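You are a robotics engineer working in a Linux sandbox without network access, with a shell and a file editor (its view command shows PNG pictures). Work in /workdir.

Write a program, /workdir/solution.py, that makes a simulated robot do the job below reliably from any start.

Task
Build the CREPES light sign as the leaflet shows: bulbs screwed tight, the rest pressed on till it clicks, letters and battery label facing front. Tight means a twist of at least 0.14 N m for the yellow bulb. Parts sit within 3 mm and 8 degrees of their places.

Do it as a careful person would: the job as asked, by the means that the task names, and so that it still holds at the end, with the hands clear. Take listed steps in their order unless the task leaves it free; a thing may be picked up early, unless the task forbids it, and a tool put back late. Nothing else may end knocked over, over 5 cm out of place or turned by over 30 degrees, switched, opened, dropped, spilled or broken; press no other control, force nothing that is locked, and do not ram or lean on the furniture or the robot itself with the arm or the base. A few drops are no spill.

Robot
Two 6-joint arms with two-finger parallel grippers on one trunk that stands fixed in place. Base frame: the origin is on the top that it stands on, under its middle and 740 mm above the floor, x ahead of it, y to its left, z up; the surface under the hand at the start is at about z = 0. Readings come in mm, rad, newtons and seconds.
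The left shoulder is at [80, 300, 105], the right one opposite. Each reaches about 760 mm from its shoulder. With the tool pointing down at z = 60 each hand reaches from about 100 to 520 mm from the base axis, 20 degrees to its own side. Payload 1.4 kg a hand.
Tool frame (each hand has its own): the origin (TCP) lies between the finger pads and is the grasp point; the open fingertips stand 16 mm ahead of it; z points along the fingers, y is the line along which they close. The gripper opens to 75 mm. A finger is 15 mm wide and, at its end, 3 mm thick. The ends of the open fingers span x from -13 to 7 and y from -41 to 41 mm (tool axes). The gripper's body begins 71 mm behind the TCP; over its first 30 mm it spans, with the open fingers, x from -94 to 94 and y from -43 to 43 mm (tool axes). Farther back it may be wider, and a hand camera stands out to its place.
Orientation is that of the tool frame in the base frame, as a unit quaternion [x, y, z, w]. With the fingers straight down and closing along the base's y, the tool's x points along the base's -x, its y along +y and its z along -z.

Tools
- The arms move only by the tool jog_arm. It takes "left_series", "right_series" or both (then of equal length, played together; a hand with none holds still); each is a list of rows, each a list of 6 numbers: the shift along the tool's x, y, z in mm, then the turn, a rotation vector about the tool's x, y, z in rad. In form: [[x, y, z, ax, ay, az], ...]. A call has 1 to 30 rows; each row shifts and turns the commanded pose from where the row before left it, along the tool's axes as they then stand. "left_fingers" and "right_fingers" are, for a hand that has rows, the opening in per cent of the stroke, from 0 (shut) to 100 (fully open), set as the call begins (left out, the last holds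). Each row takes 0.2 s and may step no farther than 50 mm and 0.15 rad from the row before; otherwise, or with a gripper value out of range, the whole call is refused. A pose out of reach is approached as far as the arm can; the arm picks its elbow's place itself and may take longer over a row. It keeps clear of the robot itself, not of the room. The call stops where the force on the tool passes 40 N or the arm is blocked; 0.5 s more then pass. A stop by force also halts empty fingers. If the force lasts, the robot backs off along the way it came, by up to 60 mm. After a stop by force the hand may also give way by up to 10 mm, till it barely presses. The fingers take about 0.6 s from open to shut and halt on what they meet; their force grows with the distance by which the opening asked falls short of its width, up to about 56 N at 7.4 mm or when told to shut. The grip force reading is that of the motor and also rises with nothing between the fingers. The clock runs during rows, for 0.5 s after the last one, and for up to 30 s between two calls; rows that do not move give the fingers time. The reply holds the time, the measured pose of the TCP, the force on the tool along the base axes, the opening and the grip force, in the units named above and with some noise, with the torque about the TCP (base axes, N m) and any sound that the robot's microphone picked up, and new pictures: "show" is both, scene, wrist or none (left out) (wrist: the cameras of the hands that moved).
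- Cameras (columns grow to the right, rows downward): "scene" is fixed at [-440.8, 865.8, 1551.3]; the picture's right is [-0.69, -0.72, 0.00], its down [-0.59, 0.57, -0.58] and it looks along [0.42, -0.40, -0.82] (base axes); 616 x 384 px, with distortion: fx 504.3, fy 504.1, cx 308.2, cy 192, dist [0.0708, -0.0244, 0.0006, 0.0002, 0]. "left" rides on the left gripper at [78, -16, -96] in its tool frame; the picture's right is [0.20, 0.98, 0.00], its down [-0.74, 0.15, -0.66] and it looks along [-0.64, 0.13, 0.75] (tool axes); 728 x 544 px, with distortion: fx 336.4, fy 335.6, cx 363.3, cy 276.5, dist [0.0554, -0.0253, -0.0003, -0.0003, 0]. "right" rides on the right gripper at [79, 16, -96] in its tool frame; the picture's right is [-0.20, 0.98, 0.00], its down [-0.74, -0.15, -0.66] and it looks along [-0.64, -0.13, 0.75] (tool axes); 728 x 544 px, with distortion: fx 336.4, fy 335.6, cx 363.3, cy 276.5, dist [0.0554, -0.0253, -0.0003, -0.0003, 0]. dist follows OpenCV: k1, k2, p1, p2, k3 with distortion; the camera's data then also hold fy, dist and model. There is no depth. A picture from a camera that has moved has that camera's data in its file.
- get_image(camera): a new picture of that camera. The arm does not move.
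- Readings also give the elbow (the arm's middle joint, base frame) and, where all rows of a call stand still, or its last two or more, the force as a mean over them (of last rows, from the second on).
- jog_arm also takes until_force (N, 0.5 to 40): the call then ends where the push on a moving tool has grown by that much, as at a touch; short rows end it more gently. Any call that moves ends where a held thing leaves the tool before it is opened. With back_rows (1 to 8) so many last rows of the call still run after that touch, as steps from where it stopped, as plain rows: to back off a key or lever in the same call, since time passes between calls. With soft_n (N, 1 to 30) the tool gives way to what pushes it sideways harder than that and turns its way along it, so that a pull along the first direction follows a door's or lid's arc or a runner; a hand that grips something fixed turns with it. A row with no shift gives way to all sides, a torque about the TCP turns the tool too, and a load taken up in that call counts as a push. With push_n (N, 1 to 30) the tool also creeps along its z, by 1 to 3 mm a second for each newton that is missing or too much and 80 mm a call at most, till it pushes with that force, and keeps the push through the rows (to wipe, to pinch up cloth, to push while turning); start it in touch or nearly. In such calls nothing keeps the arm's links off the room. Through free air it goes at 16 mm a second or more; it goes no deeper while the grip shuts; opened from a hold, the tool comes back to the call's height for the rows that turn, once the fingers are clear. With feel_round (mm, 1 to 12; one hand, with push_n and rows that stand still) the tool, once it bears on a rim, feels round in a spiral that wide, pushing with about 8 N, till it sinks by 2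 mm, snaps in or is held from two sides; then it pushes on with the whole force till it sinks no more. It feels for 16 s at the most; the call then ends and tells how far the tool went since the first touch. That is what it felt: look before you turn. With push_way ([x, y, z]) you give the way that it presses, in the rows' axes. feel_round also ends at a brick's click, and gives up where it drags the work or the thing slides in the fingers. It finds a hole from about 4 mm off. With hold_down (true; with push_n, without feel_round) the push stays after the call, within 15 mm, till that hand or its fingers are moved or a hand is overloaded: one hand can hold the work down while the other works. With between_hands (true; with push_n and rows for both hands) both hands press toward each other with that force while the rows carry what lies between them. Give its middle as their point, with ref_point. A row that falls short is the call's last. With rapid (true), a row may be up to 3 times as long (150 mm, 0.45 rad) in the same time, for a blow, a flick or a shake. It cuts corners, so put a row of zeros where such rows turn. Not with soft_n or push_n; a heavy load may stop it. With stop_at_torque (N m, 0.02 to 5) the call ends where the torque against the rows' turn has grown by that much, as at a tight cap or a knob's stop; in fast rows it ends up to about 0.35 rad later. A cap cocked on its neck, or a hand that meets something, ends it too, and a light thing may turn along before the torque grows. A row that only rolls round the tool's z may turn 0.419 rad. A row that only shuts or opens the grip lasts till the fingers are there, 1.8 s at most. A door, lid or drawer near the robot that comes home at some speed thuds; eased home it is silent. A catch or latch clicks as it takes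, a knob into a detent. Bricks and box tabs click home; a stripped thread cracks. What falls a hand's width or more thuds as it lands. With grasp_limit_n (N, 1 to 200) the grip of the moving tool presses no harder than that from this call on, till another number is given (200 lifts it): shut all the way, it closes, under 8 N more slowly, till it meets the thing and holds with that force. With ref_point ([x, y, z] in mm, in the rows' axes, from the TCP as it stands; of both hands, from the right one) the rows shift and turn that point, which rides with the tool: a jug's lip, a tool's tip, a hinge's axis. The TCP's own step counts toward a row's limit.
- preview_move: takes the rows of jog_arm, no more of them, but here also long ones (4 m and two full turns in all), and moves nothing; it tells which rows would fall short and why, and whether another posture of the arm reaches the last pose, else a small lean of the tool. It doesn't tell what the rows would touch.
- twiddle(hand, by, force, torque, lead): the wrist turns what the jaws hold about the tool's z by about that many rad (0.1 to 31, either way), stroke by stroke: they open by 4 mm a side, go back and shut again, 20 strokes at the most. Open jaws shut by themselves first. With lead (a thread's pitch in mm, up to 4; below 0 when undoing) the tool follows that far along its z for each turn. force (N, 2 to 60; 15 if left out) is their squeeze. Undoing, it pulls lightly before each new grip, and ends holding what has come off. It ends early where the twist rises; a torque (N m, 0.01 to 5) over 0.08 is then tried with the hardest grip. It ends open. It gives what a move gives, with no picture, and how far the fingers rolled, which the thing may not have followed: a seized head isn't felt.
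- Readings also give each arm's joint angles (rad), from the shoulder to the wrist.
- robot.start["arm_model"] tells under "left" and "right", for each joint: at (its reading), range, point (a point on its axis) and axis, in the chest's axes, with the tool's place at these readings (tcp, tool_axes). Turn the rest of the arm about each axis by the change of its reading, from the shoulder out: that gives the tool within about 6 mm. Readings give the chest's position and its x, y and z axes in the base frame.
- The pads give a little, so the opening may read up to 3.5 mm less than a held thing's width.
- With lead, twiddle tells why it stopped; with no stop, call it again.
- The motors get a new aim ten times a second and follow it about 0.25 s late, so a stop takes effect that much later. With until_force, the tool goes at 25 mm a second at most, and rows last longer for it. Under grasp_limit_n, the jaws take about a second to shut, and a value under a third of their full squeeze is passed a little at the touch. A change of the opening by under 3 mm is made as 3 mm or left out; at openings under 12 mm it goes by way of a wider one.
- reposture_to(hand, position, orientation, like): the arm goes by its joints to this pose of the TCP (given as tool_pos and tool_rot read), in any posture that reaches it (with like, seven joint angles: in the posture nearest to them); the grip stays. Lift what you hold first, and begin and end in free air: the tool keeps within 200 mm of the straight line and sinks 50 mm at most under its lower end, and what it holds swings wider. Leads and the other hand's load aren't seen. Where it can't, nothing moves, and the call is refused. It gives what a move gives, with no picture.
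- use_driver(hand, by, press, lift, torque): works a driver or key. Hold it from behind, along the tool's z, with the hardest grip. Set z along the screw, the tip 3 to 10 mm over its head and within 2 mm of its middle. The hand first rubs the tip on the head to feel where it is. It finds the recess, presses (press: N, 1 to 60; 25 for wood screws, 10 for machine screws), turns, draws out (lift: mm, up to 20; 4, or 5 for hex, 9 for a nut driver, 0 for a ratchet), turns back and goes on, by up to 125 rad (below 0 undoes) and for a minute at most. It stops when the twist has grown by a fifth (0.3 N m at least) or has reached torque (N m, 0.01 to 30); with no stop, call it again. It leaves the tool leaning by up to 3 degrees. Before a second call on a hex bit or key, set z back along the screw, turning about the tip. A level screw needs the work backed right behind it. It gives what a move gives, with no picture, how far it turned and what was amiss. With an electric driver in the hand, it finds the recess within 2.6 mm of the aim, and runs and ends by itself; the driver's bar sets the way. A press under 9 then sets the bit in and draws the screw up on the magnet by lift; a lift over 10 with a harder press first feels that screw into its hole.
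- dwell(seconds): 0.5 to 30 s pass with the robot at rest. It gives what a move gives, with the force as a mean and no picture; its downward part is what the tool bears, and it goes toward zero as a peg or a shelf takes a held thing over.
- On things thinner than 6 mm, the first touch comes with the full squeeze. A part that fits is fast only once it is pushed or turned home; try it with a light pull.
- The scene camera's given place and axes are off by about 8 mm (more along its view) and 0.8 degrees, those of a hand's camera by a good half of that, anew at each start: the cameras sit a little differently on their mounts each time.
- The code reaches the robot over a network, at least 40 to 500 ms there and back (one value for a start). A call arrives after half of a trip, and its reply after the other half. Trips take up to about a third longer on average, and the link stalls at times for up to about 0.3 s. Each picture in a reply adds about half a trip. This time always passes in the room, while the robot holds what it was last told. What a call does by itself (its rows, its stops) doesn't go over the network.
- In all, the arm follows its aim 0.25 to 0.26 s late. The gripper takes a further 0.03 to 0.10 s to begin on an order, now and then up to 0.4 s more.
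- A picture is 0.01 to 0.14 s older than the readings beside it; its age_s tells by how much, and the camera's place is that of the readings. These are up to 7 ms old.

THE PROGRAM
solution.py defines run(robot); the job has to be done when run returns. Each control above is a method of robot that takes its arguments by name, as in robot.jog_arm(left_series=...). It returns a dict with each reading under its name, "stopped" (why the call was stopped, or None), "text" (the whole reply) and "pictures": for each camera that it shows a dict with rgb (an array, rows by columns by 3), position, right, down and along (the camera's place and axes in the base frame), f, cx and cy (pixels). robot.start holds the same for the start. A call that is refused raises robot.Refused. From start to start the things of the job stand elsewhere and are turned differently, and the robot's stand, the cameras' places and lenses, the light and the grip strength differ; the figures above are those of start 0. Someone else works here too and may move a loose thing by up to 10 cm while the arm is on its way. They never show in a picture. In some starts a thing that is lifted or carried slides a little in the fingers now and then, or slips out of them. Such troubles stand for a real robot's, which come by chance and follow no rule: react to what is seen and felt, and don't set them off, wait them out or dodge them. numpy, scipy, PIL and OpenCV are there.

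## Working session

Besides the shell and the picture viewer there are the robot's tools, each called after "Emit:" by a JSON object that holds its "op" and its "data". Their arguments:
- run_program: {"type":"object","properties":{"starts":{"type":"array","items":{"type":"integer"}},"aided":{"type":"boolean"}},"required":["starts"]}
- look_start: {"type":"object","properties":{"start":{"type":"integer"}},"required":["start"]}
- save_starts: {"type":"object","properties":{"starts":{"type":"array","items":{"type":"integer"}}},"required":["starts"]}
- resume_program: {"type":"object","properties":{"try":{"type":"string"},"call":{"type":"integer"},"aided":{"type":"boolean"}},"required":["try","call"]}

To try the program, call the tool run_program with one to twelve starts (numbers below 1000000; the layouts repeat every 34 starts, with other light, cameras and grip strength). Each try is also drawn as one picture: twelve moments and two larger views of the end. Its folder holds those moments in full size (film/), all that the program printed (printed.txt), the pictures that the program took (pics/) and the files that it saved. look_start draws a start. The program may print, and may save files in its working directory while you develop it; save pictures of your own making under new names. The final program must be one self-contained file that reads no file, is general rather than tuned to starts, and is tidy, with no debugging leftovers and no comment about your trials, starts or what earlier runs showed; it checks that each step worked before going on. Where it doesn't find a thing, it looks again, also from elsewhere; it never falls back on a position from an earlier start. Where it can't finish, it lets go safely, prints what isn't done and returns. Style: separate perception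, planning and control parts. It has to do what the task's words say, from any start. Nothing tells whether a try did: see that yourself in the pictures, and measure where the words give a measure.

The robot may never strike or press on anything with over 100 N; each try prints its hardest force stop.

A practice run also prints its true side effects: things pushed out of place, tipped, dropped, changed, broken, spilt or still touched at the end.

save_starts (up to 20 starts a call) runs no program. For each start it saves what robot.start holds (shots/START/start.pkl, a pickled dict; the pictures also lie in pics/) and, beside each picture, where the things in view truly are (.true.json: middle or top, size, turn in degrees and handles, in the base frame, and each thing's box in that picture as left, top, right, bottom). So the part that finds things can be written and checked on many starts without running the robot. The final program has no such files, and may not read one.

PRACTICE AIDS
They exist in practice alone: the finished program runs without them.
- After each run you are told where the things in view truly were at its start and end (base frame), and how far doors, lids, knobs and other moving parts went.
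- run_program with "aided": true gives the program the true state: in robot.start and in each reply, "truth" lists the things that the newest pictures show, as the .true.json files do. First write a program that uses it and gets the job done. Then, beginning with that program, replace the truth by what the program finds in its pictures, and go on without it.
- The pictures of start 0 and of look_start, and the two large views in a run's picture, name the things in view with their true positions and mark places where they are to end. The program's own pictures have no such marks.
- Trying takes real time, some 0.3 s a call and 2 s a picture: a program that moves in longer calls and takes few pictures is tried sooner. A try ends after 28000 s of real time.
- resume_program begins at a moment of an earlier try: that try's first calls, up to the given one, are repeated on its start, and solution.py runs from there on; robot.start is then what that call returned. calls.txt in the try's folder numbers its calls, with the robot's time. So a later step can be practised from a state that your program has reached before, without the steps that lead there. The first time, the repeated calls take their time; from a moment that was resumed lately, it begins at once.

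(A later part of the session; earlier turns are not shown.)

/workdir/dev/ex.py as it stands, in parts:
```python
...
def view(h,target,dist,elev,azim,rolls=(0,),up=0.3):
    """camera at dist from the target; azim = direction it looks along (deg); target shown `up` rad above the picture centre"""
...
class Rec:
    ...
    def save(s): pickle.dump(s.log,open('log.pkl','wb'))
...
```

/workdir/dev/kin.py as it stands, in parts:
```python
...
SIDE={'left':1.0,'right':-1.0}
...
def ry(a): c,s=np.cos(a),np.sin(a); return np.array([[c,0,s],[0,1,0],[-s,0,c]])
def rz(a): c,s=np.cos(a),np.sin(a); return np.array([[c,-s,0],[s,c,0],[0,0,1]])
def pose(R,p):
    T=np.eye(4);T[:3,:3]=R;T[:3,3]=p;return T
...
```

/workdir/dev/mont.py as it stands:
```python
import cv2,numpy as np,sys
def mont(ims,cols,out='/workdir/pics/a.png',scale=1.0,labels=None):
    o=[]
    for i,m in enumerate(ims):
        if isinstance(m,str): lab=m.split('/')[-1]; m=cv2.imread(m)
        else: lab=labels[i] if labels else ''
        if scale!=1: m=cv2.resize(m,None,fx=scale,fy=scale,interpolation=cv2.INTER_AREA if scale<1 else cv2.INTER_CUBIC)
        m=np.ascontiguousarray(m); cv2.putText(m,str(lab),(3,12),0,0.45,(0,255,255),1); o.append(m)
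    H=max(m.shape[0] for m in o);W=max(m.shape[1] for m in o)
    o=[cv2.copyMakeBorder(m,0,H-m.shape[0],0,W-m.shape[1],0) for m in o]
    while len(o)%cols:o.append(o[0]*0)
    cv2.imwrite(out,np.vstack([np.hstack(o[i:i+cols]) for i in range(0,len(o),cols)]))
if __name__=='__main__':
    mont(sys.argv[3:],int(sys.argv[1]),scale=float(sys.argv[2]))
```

```bash
cd /workdir; head -74 runs/005_start13/printed.txt
```

```text
0 1.0 [1.6 0.7 0.6] [-0.2  0.2  0. ] [1.5, -2.1, 0.4]
0 2.0 [2.1 0.9 0.3] [-0.2  0.2  0. ] [1.5, -1.4, 0.3]
0 3.0 [4.3 1.  0.6] [-0.3  0.6  0. ] [0.4, -0.4, 0.3]
0 4.0 [ 6.1  0.9 -0. ] [-0.1  0.6  0.2] [2.1, -0.5, 0.6]
0 3.0 [5.8 1.2 0. ] [-0.1  0.6  0. ] [0.7, 0.4, 0.2]
0 2.0 [ 4.   1.  -0.9] [ 0.2 -0.  -0. ] [-1.7, 0.2, -1.6]
0 1.0 [ 1.6  0.8 -0.9] [ 0.2 -0.2 -0.2] [-1.8, 0.9, -1.2]
0 0.0 [ 1.   0.5 -1.1] [ 0.2 -0.2 -0.2] [-1.0, 0.7, -1.2]
0 -1.0 [ 0.3  0.1 -1. ] [ 0.2 -0.2 -0.2] [-1.9, 0.2, -0.6]
0 -2.0 [-1.4  0.4 -1.3] [ 0.1 -0.2 -0.4] [-1.4, 1.1, -0.7]
0 -1.0 [-1.1  0.1 -1.5] [ 0.2 -0.2 -0.2] [-1.5, 0.9, 0.3]
0 0.0 [1.  0.4 0.2] [0.  0.2 0. ] [0.8, -0.1, 0.5]
1 1.0 [ 1.6  1.  -0.4] [-0.2  0.4 -0.2] [1.1, -1.2, 0.2]
1 2.0 [ 1.3  1.6 -0.3] [-0.2  0.4 -0.4] [1.1, -1.7, 0.3]
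1 3.0 [ 1.   2.5 -0.4] [-0.2  0.4 -0.6] [1.6, -2.2, 0.9]
1 4.0 [ 0.9  3.7 -0. ] [-0.2  0.4 -0.6] [2.3, -0.4, 1.2]
1 3.0 [0.9 3.4 0.1] [-0.2  0.4 -0.6] [0.6, 0.0, -0.2]
1 2.0 [ 1.1  2.8 -0.4] [-0.2  0.4 -0.4] [0.9, -0.2, 0.3]
1 1.0 [ 1.7  2.1 -0.2] [-0.2  0.4 -0.2] [-0.2, 0.2, -1.0]
1 0.0 [ 1.5  0.6 -0.7] [0.  0.2 0. ] [-1.1, 0.5, -1.4]
1 -1.0 [ 1.4  0.5 -0.8] [0.  0.2 0. ] [-0.2, 0.9, -0.8]
1 -2.0 [ 2.  -1.3 -0.6] [0.  0.2 0. ] [-1.5, 0.8, 0.0]
1 -1.0 [ 2.  -0.8 -0.7] [0.  0.2 0. ] [1.2, -1.0, 1.0]
1 0.0 [ 2.5  0.1 -0.1] [-0.2  0.4 -0.2] [1.5, -2.0, 0.6]
2 1.0 [2.5 0.5 1. ] [-0.2  0.6 -0.2] [0.9, -0.1, 0.6]
2 2.0 [2.5 0.5 1.1] [-0.2  0.6 -0.2] [-0.1, -0.6, 0.1]
2 3.0 [2.5 0.4 2. ] [-0.2  0.4 -0.2] [-0.1, -0.5, 0.4]
2 4.0 [2.1 0.4 2.6] [-0.2  0.4 -0.2] [0.6, -0.3, 0.4]
2 3.0 [1.3 0.3 2.3] [ 0.   0.2 -0.2] [-0.8, 0.3, -0.1]
2 2.0 [1.  0.1 1.9] [-0.   0.  -0.2] [-0.5, 0.4, -0.4]
2 1.0 [ 1.6 -0.3  1. ] [0. 0. 0.] [-0.7, 0.1, -0.7]
2 0.0 [ 0.8 -0.3 -0.7] [ 0.2 -0.2 -0. ] [-1.2, -0.2, -0.6]
2 -1.0 [ 0.7  0.3 -2.1] [-0.  -0.2 -0.2] [-1.5, 0.5, -0.2]
2 -2.0 [ 1.   0.1 -2.4] [-0.   0.  -0.2] [-1.9, 1.4, -2.3]
2 -1.0 [ 0.9  0.  -2.2] [-0.   0.  -0.2] [-1.3, 0.4, -0.5]
2 0.0 [ 1.4  0.8 -1.2] [ 0.   0.2 -0.2] [0.4, -1.1, 0.2]
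3 0.01 [ 1.7  1.3 -1. ] [ 0.4  0.6 -0.6] [0.7, -1.6, 0.3]
3 0.02 [ 1.8  0.6 -0.6] [ 1.5  0.8 -0.1] [1.5, -1.0, 1.1]
3 0.03 [ 1.   0.8 -0.2] [ 2.2  0.6 -0.8] [-1.7, 1.7, -1.2]
3 0.04 [ 0.7  1.  -0.3] [ 3.4  0.4 -0.4] [1.4, -2.1, 0.4]
3 0.03 [ 0.6  0.4 -0.6] [ 3.4  0.2 -0.4] [-1.3, 1.2, -1.3]
3 0.02 [ 1.  -0.2 -0.6] [ 3.   0.1 -0. ] [0.9, 0.6, 0.3]
3 0.01 [ 1.  -0.4 -0.9] [1.4 0.3 0.1] [-1.8, 1.5, -1.3]
3 -0.0 [ 0.3  0.1 -1. ] [ 0.4  0.2 -0.4] [-1.2, 1.7, -1.0]
3 -0.01 [ 0.7 -0.1 -1.5] [0. 0. 0.] [0.7, 0.1, 1.5]
3 -0.02 [ 0.2  0.2 -1.8] [-1.4  0.3 -0.5] [-0.7, 1.2, -0.5]
3 -0.01 [ 1.8  0.4 -0.5] [-1.4  0.8 -0.5] [1.4, -1.5, 0.3]
3 -0.0 [ 2.   0.9 -0.2] [-0.6  0.9 -1. ] [-0.7, 1.1, -0.2]
4 0.01 [ 0.6  0.1 -0.9] [ 0.1  0.8 -0.4] [-1.5, 1.9, -0.2]
4 0.02 [ 0.3  0.4 -1.5] [-0.3  1.2 -0.4] [-2.5, 1.4, -0.4]
4 0.03 [ 0.4  0.6 -1. ] [-0.1  3.  -0.8] [-2.4, 0.7, -1.2]
4 0.04 [ 0.3  0.4 -1.2] [-0.6  4.1 -0.7] [-1.6, 1.0, -0.7]
4 0.03 [ 1.7 -0.  -0.5] [-0.3  3.7 -0.6] [2.4, -1.5, 1.5]
4 0.02 [ 2.1 -0.5  0.4] [-0.1  2.8 -0.4] [1.7, -1.9, 0.7]
4 0.01 [ 1.9 -0.4 -0.1] [ 0.4  1.8 -0.4] [2.6, -1.0, 0.3]
4 -0.0 [ 2.1 -0.6 -0.4] [-0.1  0.8 -0.2] [1.6, -0.7, 0.5]
4 -0.01 [ 2.2 -0.5 -0.7] [ 0.4 -0.  -0.2] [1.3, -1.0, 0.9]
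4 -0.02 [ 2.2 -0.1 -0.5] [-0.2 -1.4 -0.2] [2.1, -1.3, -0.1]
4 -0.01 [ 0.3 -0.2 -1. ] [ 0.1 -1.  -0.2] [-2.1, 1.3, -0.5]
4 -0.0 [ 0.7  0.7 -1.1] [-0.3 -0.4 -0.4] [-2.4, 1.7, -1.6]
5 0.01 [ 0.6 -0.  -0.8] [-0.4  0.2  0. ] [1.7, 0.4, 0.4]
5 0.02 [1.6 0.8 0.1] [-0.5  0.4  1.2] [0.8, -0.8, 1.1]
5 0.03 [ 1.5 -0.2 -0.6] [-0.4  0.4  1.7] [0.0, 0.0, -0.6]
5 0.04 [ 1.5  0.2 -0.7] [-0.4  0.2  2.6] [0.5, -0.7, 0.1]
5 0.03 [ 1.4  0.5 -0.6] [-0.4  0.2  2.6] [0.3, 0.2, 0.2]
5 0.02 [ 1.3  0.4 -0.6] [-0.2  0.4  2. ] [1.5, -0.1, 0.6]
5 0.01 [ 1.3  0.7 -0.6] [-0.2  0.6  1.4] [0.4, -0.9, 0.0]
5 -0.0 [ 1.5  0.6 -0.2] [-0.1  0.8  0.2] [2.1, -0.5, 0.2]
5 -0.01 [2.6 0.5 0.6] [-0.2  0.6 -1.2] [0.6, -1.0, 0.6]
5 -0.02 [ 0.8  0.  -1.1] [ 0.1  0.2 -1.6] [-2.1, 1.3, -1.4]
5 -0.01 [ 1.3 -0.3 -0.7] [ 0.1  0.2 -1.6] [1.3, -0.7, 0.3]
5 -0.0 [ 1.6 -0.1 -0.3] [ 0.1  0.2 -1.2] [-0.2, -0.2, 0.6]
60 45.0 0.1
30 23.1 0.0
```

```bash
cd /workdir
cat >> dev/ex.py <<'EOF'
def rows_to(A,Bt,step=25,turn=0.12):
    from scipy.spatial.transform import Slerp
    rv=Rot.from_matrix(A[:3,:3].T@Bt[:3,:3]).as_rotvec();d=Bt[:3,3]-A[:3,3]
    n=max(1,int(np.ceil(max(np.linalg.norm(d)/step,np.linalg.norm(rv)/turn))));rows=[]
    for i in range(n):
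        Rk=A[:3,:3]@Rot.from_rotvec(rv*i/n).as_matrix(); rows.append([*(Rk.T@d/n),*(rv/n)])
    return np.array(rows).tolist()
EOF
cat > solution.py <<'EOF'
import sys,time; sys.path.insert(0,'/workdir/dev')
from ex import *
def run(robot):
    R=Rec(robot); t0=time.time(); print(time.ctime())
    tr=robot.start['truth']; get=lambda n:[t for t in tr if n in t['name']]
    cmd={}
    def go(h,T): cmd[h]=T; return R.go(h,T)
    def line(h,T,**kw):
        o=R('jog_arm',**{h+'_series':rows_to(cmd[h],T,kw.pop('step',25))},**kw); cmd[h]=T
        print('line',T[:3,3],o[h+'_tool_pos'],o[h+'_wrist_force'],o['stopped']); return o
    def grip(h,g,**kw):
        o=R('jog_arm',**{h+'_series':[[0]*6],h+'_fingers':g},**kw); print('grip',o[h+'_finger_gap'],o[h+'_finger_force'])
    def shot(h,t,d,e,az,up=0.3,zmin=60):
        c=[view(h,t,d,e,a,up=up) for a in az]; m,T,r=max(c,key=lambda v:v[0])
        if m<0.02 or T[2,3]<zmin: print('skip',t,e,m,T[2,3]);return
        try: go(h,T)
        except robot.Refused as x: print(x); return
        R('dwell',seconds=0.5); R('get_image',camera=h)
    home=lambda h:go(h,pose(ry(np.pi),[330,300*SIDE[h],160]))
    try:
        for t in get('letter'):
            shot('left',t['centre'],175,72,range(-90,120,15),up=0.4)
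            shot('left',t['centre'],175,45,range(-90,120,15))
        home('left')
        b=get('battery')[0]; h='right'
        for a in (90,-90): shot(h,b['centre'],190,48,[b['yaw']+a+d for d in (-45,-20,0,20,45)])
        shot(h,get('knob')[0]['centre'],160,55,range(-60,60,15))
        u=min(get('yellow'),key=lambda t:t['centre'][0])['centre']
        G=pose(ry(np.pi),[u[0],u[1],50]); U=pose(G[:3,:3],G[:3,3]+[0,0,80])
        go(h,U); line(h,G,step=15); grip(h,0,grasp_limit_n=15,show='wrist'); line(h,U,show='wrist')
        go(h,pose(ry(np.pi),[300,-200,160])); shot('left',[300,-200,150],200,5,[-70,-60],up=0.45);home('left')
        go(h,U); line(h,G,step=10,until_force=12); grip(h,100); line(h,U)
        y=(np.radians(b['yaw']+90)+np.pi/2)%np.pi-np.pi/2
        G=pose(rz(y)@ry(np.pi),[*b['centre'][:2],22]); U=pose(G[:3,:3],G[:3,3]+[0,0,110])
        go(h,U); line(h,G,step=15); grip(h,0,grasp_limit_n=30,show='wrist'); line(h,U,show='wrist')
        go(h,pose(rz(1.2)@ry(2.0),[300,-120,220])); shot('left',[300,-120,220],200,0,[-70,-60],up=0.45);home('left')
        go(h,U); line(h,G,step=10,until_force=12); grip(h,100); line(h,U)
        s=get('sign base')[0]; B=pose(rz(np.radians(s['yaw'])),[*s['centre'][:2],0])
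        grip(h,0); G=pose(ry(np.pi),(B@[0,-100,25,1])[:3]); U=pose(G[:3,:3],G[:3,3]+[0,0,110]); go(h,U); line(h,G)
        for k in range(1,6):
            o=line(h,pose(G[:3,:3],(B@[0,-100+k*20,25,1])[:3]),step=5)
            if o['stopped']: break
        line(h,G); home(h)
    finally: R.save(); print(time.ctime(),time.time()-t0)
EOF
```

```text
(no output)
```

Emit:
{"op": "run_program", "data": {"starts": [10,32], "aided": true}}

```text
start 10: the program ran to its end; ended at 115 s after 77 calls; force stops 1, the hardest at 40 N; side effects: none; picture: runs/006_start10/film.png
truly, at the start (base frame, mm): sign base middle [322.0, -9.0, 37.0], turned -43.0 degrees; yellow bulb middle [439.0, -250.0, 37.0], turned -101.0 degrees; yellow bulb middle [514.0, -265.0, 37.0], turned -101.0 degrees; yellow bulb middle [425.0, -325.0, 37.0], turned -101.0 degrees; yellow bulb middle [499.0, -340.0, 37.0], turned -101.0 degrees; dimmer knob middle [504.0, -422.0, 11.0], turned 40.0 degrees; battery pack middle [317.0, -302.0, 14.0], turned -166.0 degrees; letter c block middle [334.0, 420.0, 13.0], turned 100.0 degrees; letter r block middle [454.0, 479.0, 13.0], turned -6.0 degrees; letter e block middle [599.0, 338.0, 13.0], turned -91.0 degrees; letter p block middle [213.0, 265.0, 13.0], turned -106.0 degrees; letter e block middle [386.0, 324.0, 13.0], turned -66.0 degrees; letter s block middle [213.0, 536.0, 13.0], turned 21.0 degrees; bulb block middle [469.0, -295.0, 11.0], turned -101.0 degrees; sugar box middle [707.0, -470.0, 27.0], turned -95.0 degrees; leaflet middle [667.0, -5.0, 133.0], turned -93.0 degrees
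truly, at the end (base frame, mm): sign base middle [322.0, -9.0, 37.0], turned -43.0 degrees; yellow bulb middle [439.0, -250.0, 37.0], turned -101.0 degrees; yellow bulb middle [514.0, -265.0, 37.0], turned -101.0 degrees; yellow bulb middle [425.0, -324.0, 37.0], turned -102.0 degrees; yellow bulb middle [498.0, -334.0, 38.0], turned -113.0 degrees; dimmer knob middle [504.0, -422.0, 11.0], turned 40.0 degrees; battery pack middle [317.0, -304.0, 14.0], turned -164.0 degrees; letter c block middle [334.0, 420.0, 13.0], turned 100.0 degrees; letter r block middle [454.0, 479.0, 13.0], turned -6.0 degrees; letter e block middle [599.0, 338.0, 13.0], turned -91.0 degrees; letter p block middle [213.0, 265.0, 13.0], turned -106.0 degrees; letter e block middle [386.0, 324.0, 13.0], turned -66.0 degrees; letter s block middle [213.0, 536.0, 13.0], turned 21.0 degrees; bulb block middle [469.0, -295.0, 11.0], turned -101.0 degrees; sugar box middle [707.0, -470.0, 27.0], turned -95.0 degrees; leaflet middle [667.0, -5.0, 133.0], turned -93.0 degrees
Sat Dec 26 17:34:14 2026
skip [599.0, 338.0, 13.0] 72 -9 83.1789369576935
it found no way there; nothing moved
line [ 425. -325.   50.] [425.0, -324.0, 50.2] [-0.2, 0.0, 1.2] None
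grip 37.6 9.8
line [ 425. -325.  130.] [432.3, -324.5, 129.0] [-2.3, 0.6, -0.9] None
line [ 425. -325.   50.] [424.9, -325.4, 51.1] [-0.1, -0.4, 1.0] None
grip 74.6 0.1
line [ 425. -325.  130.] [427.6, -325.1, 129.3] [-2.5, 0.7, -1.7] None
line [ 317. -302.   22.] [317.4, -301.9, 22.4] [0.2, 0.9, 0.5] None
grip 40.3 26.2
line [ 317. -302.  132.] [318.0, -301.7, 128.5] [-1.0, -0.2, -2.1] None
line [ 317. -302.   22.] [317.2, -302.7, 22.4] [0.5, -1.0, 2.4] None
grip 74.9 0.1
line [ 317. -302.  132.] [315.2, -303.7, 129.7] [1.3, 0.7, -0.3] None
grip 0.0 32.9
line [253.8   -82.135  25.   ] [253.4, -81.5, 25.3] [-0.8, 0.0, 0.1] None
line [267.44  -67.508  25.   ] [257.4, -76.6, 27.1] [-3.7, -3.1, 0.7] None
line [281.08  -52.881  25.   ] [258.6, -74.3, 30.9] [-6.1, -7.4, 4.5] None
line [294.72  -38.254  25.   ] [261.2, -71.0, 34.8] [-8.3, -9.1, 6.1] None
line [308.36  -23.627  25.   ] [266.9, -63.2, 40.4] [-10.8, -9.1, 9.4] None
line [322.  -9.  25.] [273.0, -55.1, 43.6] [-12.8, -12.6, 6.6] None
line [253.8   -82.135  25.   ] [264.9, -56.3, 47.6] [3.3, -1.6, 15.9] stopped in row 4 (right hand): the force on the tool passed its limit at 40 N (the readings are from after the stop); the commanded pose is now the measured one
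Sat Dec 26 17:38:25 2026 250.5341055393219

start 32: the program crashed; ended at 61 s after 58 calls; force stops 0; side effects: none; picture: runs/006_start32/film.png
truly, at the start (base frame, mm): sign base middle [303.0, 21.0, 37.0], turned -23.0 degrees; yellow bulb middle [314.0, -197.0, 37.0], turned -81.0 degrees; yellow bulb middle [389.0, -186.0, 37.0], turned -81.0 degrees; yellow bulb middle [325.0, -272.0, 37.0], turned -81.0 degrees; yellow bulb middle [400.0, -261.0, 37.0], turned -81.0 degrees; dimmer knob middle [170.0, -247.0, 11.0], turned 45.0 degrees; battery pack middle [505.0, -260.0, 14.0], turned -173.0 degrees; letter c block middle [456.0, 261.0, 13.0], turned -40.0 degrees; letter r block middle [318.0, 225.0, 13.0], turned 82.0 degrees; letter e block middle [343.0, 357.0, 13.0], turned 140.0 degrees; letter p block middle [530.0, 399.0, 13.0], turned -29.0 degrees; letter e block middle [285.0, 395.0, 13.0], turned 78.0 degrees; letter s block middle [314.0, 513.0, 13.0], turned 93.0 degrees; bulb block middle [357.0, -229.0, 11.0], turned -81.0 degrees; leaflet middle [658.0, 84.0, 133.0], turned -89.0 degrees; sugar box middle [707.0, -420.0, 27.0], turned -95.0 degrees
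truly, at the end (base frame, mm): sign base middle [303.0, 21.0, 37.0], turned -23.0 degrees; yellow bulb middle [314.0, -199.0, 37.0], turned -81.0 degrees; yellow bulb middle [389.0, -186.0, 37.0], turned -81.0 degrees; yellow bulb middle [325.0, -273.0, 37.0], turned -81.0 degrees; yellow bulb middle [401.0, -262.0, 37.0], turned -81.0 degrees; dimmer knob middle [170.0, -247.0, 11.0], turned 45.0 degrees; battery pack middle [505.0, -260.0, 14.0], turned -173.0 degrees; letter c block middle [456.0, 261.0, 13.0], turned -40.0 degrees; letter r block middle [318.0, 225.0, 13.0], turned 82.0 degrees; letter e block middle [343.0, 357.0, 13.0], turned 140.0 degrees; letter p block middle [530.0, 399.0, 13.0], turned -29.0 degrees; letter e block middle [285.0, 395.0, 13.0], turned 78.0 degrees; letter s block middle [314.0, 513.0, 13.0], turned 93.0 degrees; bulb block middle [357.0, -230.0, 11.0], turned -81.0 degrees; leaflet middle [658.0, 84.0, 133.0], turned -89.0 degrees
Sat Dec 26 17:34:16 2026
it found no way there; nothing moved
line [ 314. -197.   50.] [313.7, -195.7, 52.0] [0.6, -0.4, 1.4] None
grip 37.8 14.7
line [ 314. -197.  130.] [313.5, -196.6, 128.5] [0.8, -0.4, -1.1] None
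line [ 314. -197.   50.] [313.7, -196.9, 50.8] [0.0, 1.3, 0.7] None
grip 74.7 0.0
line [ 314. -197.  130.] [313.4, -196.9, 128.5] [0.4, -0.2, -1.4] None
Sat Dec 26 17:36:43 2026 146.59800958633423
Traceback (most recent call last):
  File "solution.py", line 35, in run
    go(h,U); line(h,G,step=15); grip(h,0,grasp_limit_n=30,show='wrist'); line(h,U,show='wrist')
    ~~^^^^^
  File "solution.py", line 7, in go
    def go(h,T): cmd[h]=T; return R.go(h,T)
                                  ~~~~^^^^^
  File "/workdir/dev/ex.py", line 27, in go
    return s('reposture_to',hand=h,position=T[:3,3].tolist(),orientation=Rot.from_matrix(T[:3,:3]).as_quat().tolist(),like=[q[0],q[1],0.0,*q[2:]])
  File "/workdir/dev/ex.py", line 21, in __call__
    out=getattr(s.r,name)(**kw); s.log.append((name,kw,out))
Refused: it found no way there; nothing moved
```

```bash
cd /workdir; head -qn1 runs/00[67]*/printed.txt; ls runs/006*/pics/*png | xargs -n1 basename | tr '\n' ' '; echo; ls runs/007*/pics/*png | xargs -n1 basename | tr '\n' ' '
```

```text
Sat Dec 26 17:34:14 2026
Sat Dec 26 17:34:16 2026
000_left.png 000_right.png 000_scene.png 003_left.png 007_left.png 010_left.png 014_left.png 017_left.png 021_left.png 026_left.png 029_left.png 033_left.png 036_left.png 041_right.png 045_right.png 048_right.png 052_right.png 054_right.png 059_left.png 069_right.png 070_right.png 075_left.png 000_left.png 000_right.png 000_scene.png 003_left.png 007_left.png 010_left.png 014_left.png 017_left.png 021_left.png 024_left.png 028_left.png 031_left.png 035_left.png 038_left.png 042_left.png 046_right.png 050_right.png 054_right.png 056_right.png 061_left.png ls: cannot access 'runs/007*/pics/*png': No such file or directory
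basename: missing operand
Try 'basename --help' for more information.
```

```bash
cd /workdir
cd runs/006_start10/pics; python3 - <<'EOF'
import sys; sys.path.insert(0,'/workdir/dev')
from mont import *
fs=['041_right.png','045_right.png','048_right.png','054_right.png','059_left.png','070_right.png','075_left.png','../../006_start32/pics/046_right.png','../../006_start32/pics/050_right.png']
a=[cv2.imread(f)[(60 if f[:3] in('054','070') else 20):,200:530][:260] for f in fs]
mont(a,3,scale=1.3,labels=[f[-13:] for f in fs])
EOF
```

```text
(no output)
```

View /workdir/pics/a.png

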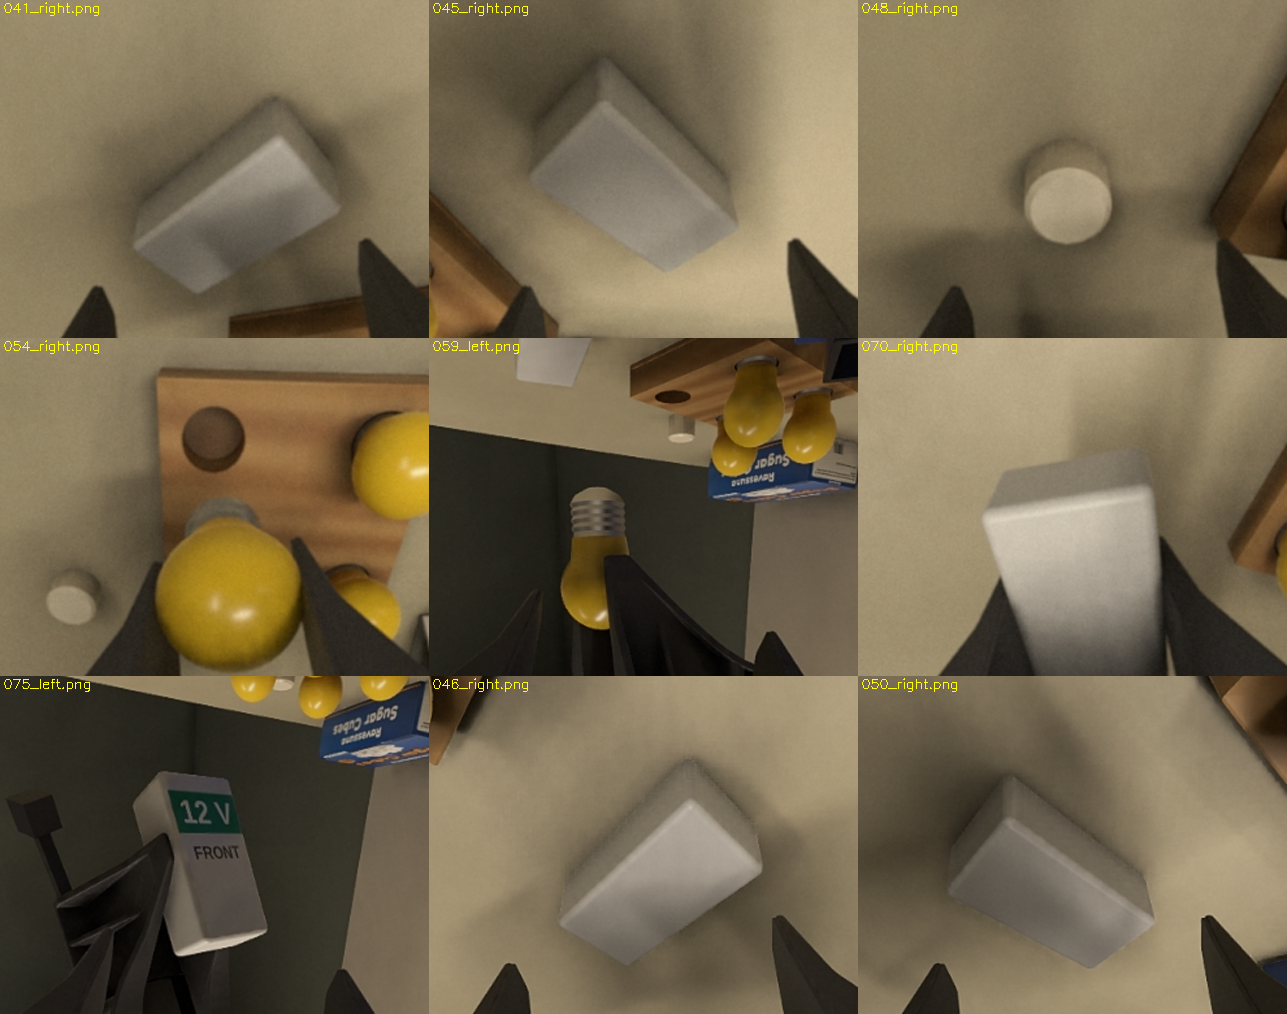

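```bash
cd /workdir
python3 - <<'EOF'
import sys,pickle; sys.path.insert(0,'/workdir/dev')
from mont import *
L=pickle.load(open('runs/005_start13/log.pkl','rb'))
a=[]
for n,kw,o in L:
    if n=='jog_arm' and 'show' in kw and 'right' in o['pictures']:
        a.append(np.uint8(255*(o['pictures']['right']['rgb'][190:,:,::-1]/255.)**0.5))
for m in a:
    for x in range(0,728,50): cv2.putText(m,str(x),(x,352),0,0.3,(0,0,255)); m[-14:,x]=(0,0,255)
    for y in range(200,544,50): cv2.putText(m,str(y),(0,y-190),0,0.3,(0,0,255)); m[y-190,:10]=(0,0,255)
mont(a,2)
EOF
```

```text
(no output)
```

View /workdir/pics/a.png

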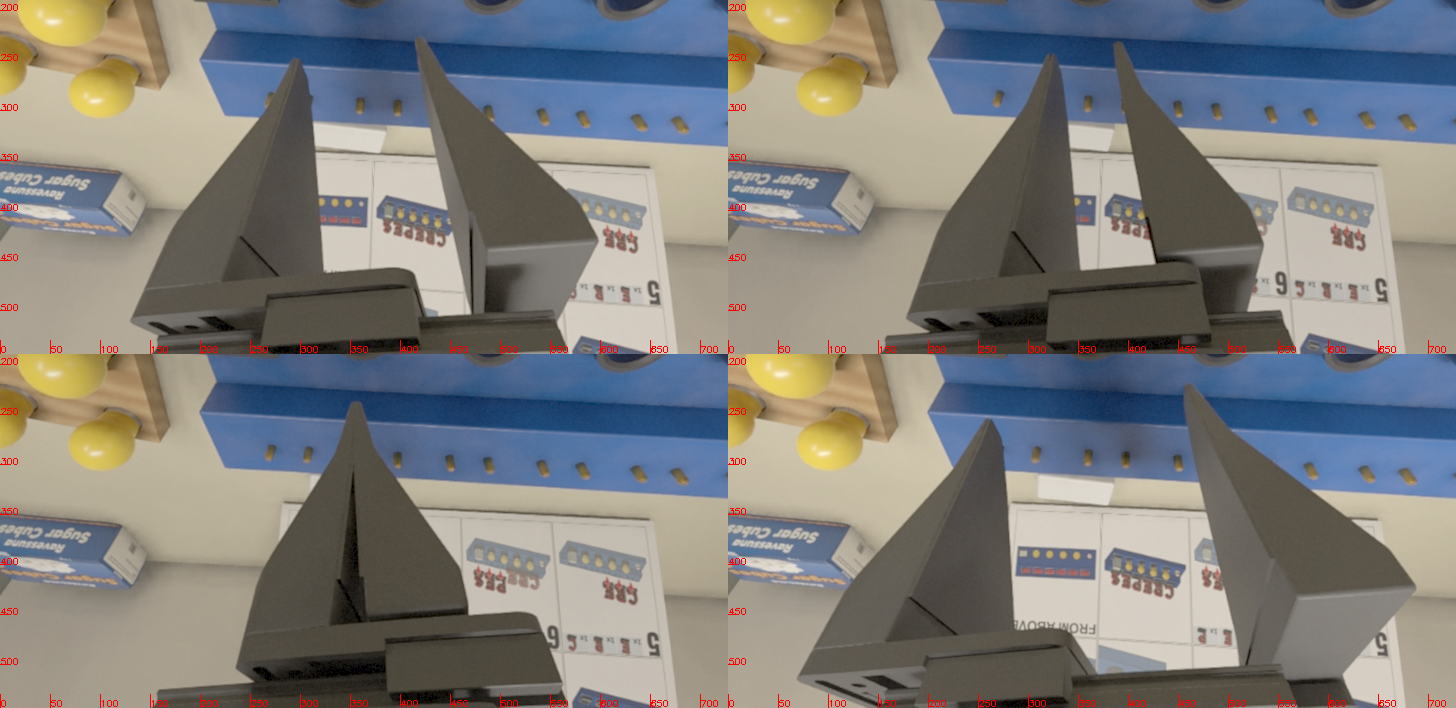

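```bash
cd /workdir; python3 - <<'EOF'
import sys,pickle,json; sys.path.insert(0,'/workdir/dev')
from ex import *
import cv2
# colour stats per start: table, red, yellow, finger
for s in range(0,34,3):
    d=pickle.load(open(f'shots/{s}/start.pkl','rb'));row=[]
    for h in ['left','right']:
        im=cv2.GaussianBlur(d['pictures'][h]['rgb'],(0,0),1).astype(float);R,G,B=im.transpose(2,0,1)
        top=im[:250].reshape(-1,3);t=top[(top[:,0]>top[:,2]*1.1)&(top[:,1]>top[:,0]*.85)&(top[:,2]>top[:,0]*.5)]
        m=(R>1.8*G)&(R>40) if h=='left' else (R>2.5*B)&(G>.68*R)&(R>60)
        b=(B>1.5*R)&(B>30)
        f=lambda x:np.median(x,0).astype(int).tolist() if len(x) else None
        nz=(d['pictures'][h]['rgb'][:200].astype(float)-cv2.blur(d['pictures'][h]['rgb'].astype(float),(5,5))[:200])
        row+=[f(t),f(im[m]),f(im[b]),f(im[380:400,520:540].reshape(-1,3)),round(float(np.median(np.abs(nz))*1.48),1)]
    print(s,*row)
EOF
```

```text
0 [153, 141, 110] [132, 34, 24] [39, 48, 72] [39, 36, 31] 2.1 [132, 120, 92] [120, 89, 29] [32, 41, 66] [24, 22, 19] 0.8
3 [134, 119, 89] [118, 33, 21] [37, 48, 74] [29, 26, 20] 1.4 [159, 148, 113] [113, 89, 27] [38, 68, 129] [38, 34, 27] 1.5
6 [140, 124, 93] [122, 33, 21] [40, 46, 66] [32, 27, 21] 1.5 [140, 127, 97] [130, 100, 28] [33, 54, 99] [33, 31, 26] 1.1
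9 [156, 139, 107] [141, 42, 32] [40, 69, 130] [33, 30, 26] 2.2 [151, 132, 100] [148, 110, 30] [32, 38, 57] [65, 59, 53] 2.4
12 [157, 146, 116] [125, 39, 27] [35, 44, 60] [31, 28, 22] 2.3 [149, 140, 111] [90, 70, 25] [38, 51, 79] [31, 30, 27] 0.7
15 [163, 151, 122] [92, 28, 19] [41, 53, 90] [37, 35, 32] 0.8 [151, 142, 112] [102, 80, 23] [36, 48, 73] [37, 34, 26] 0.9
18 [130, 116, 89] [106, 31, 21] None [28, 25, 21] 0.8 [170, 160, 129] [143, 112, 31] [37, 46, 72] [34, 31, 25] 1.7
21 [133, 123, 97] [118, 27, 16] [36, 67, 129] [30, 28, 24] 2.6 [157, 142, 110] [151, 115, 31] [27, 34, 50] [34, 30, 25] 1.4
24 [140, 126, 99] [139, 33, 21] [36, 59, 111] [32, 29, 26] 1.1 [153, 138, 105] [136, 103, 29] [31, 40, 57] [36, 32, 25] 1.0
27 [140, 127, 100] [89, 29, 18] [28, 33, 47] [26, 24, 19] 0.9 [141, 122, 91] [124, 89, 30] [33, 50, 89] [29, 25, 20] 0.8
30 [155, 137, 101] [129, 32, 18] [48, 74, 124] [40, 36, 29] 1.8 [51, 45, 40] [170, 122, 25] [34, 49, 85] [31, 25, 18] 1.7
33 [142, 130, 101] [91, 26, 14] [36, 41, 62] [33, 30, 26] 1.0 [169, 150, 116] [113, 80, 27] [39, 49, 72] [39, 34, 25] 1.0
```

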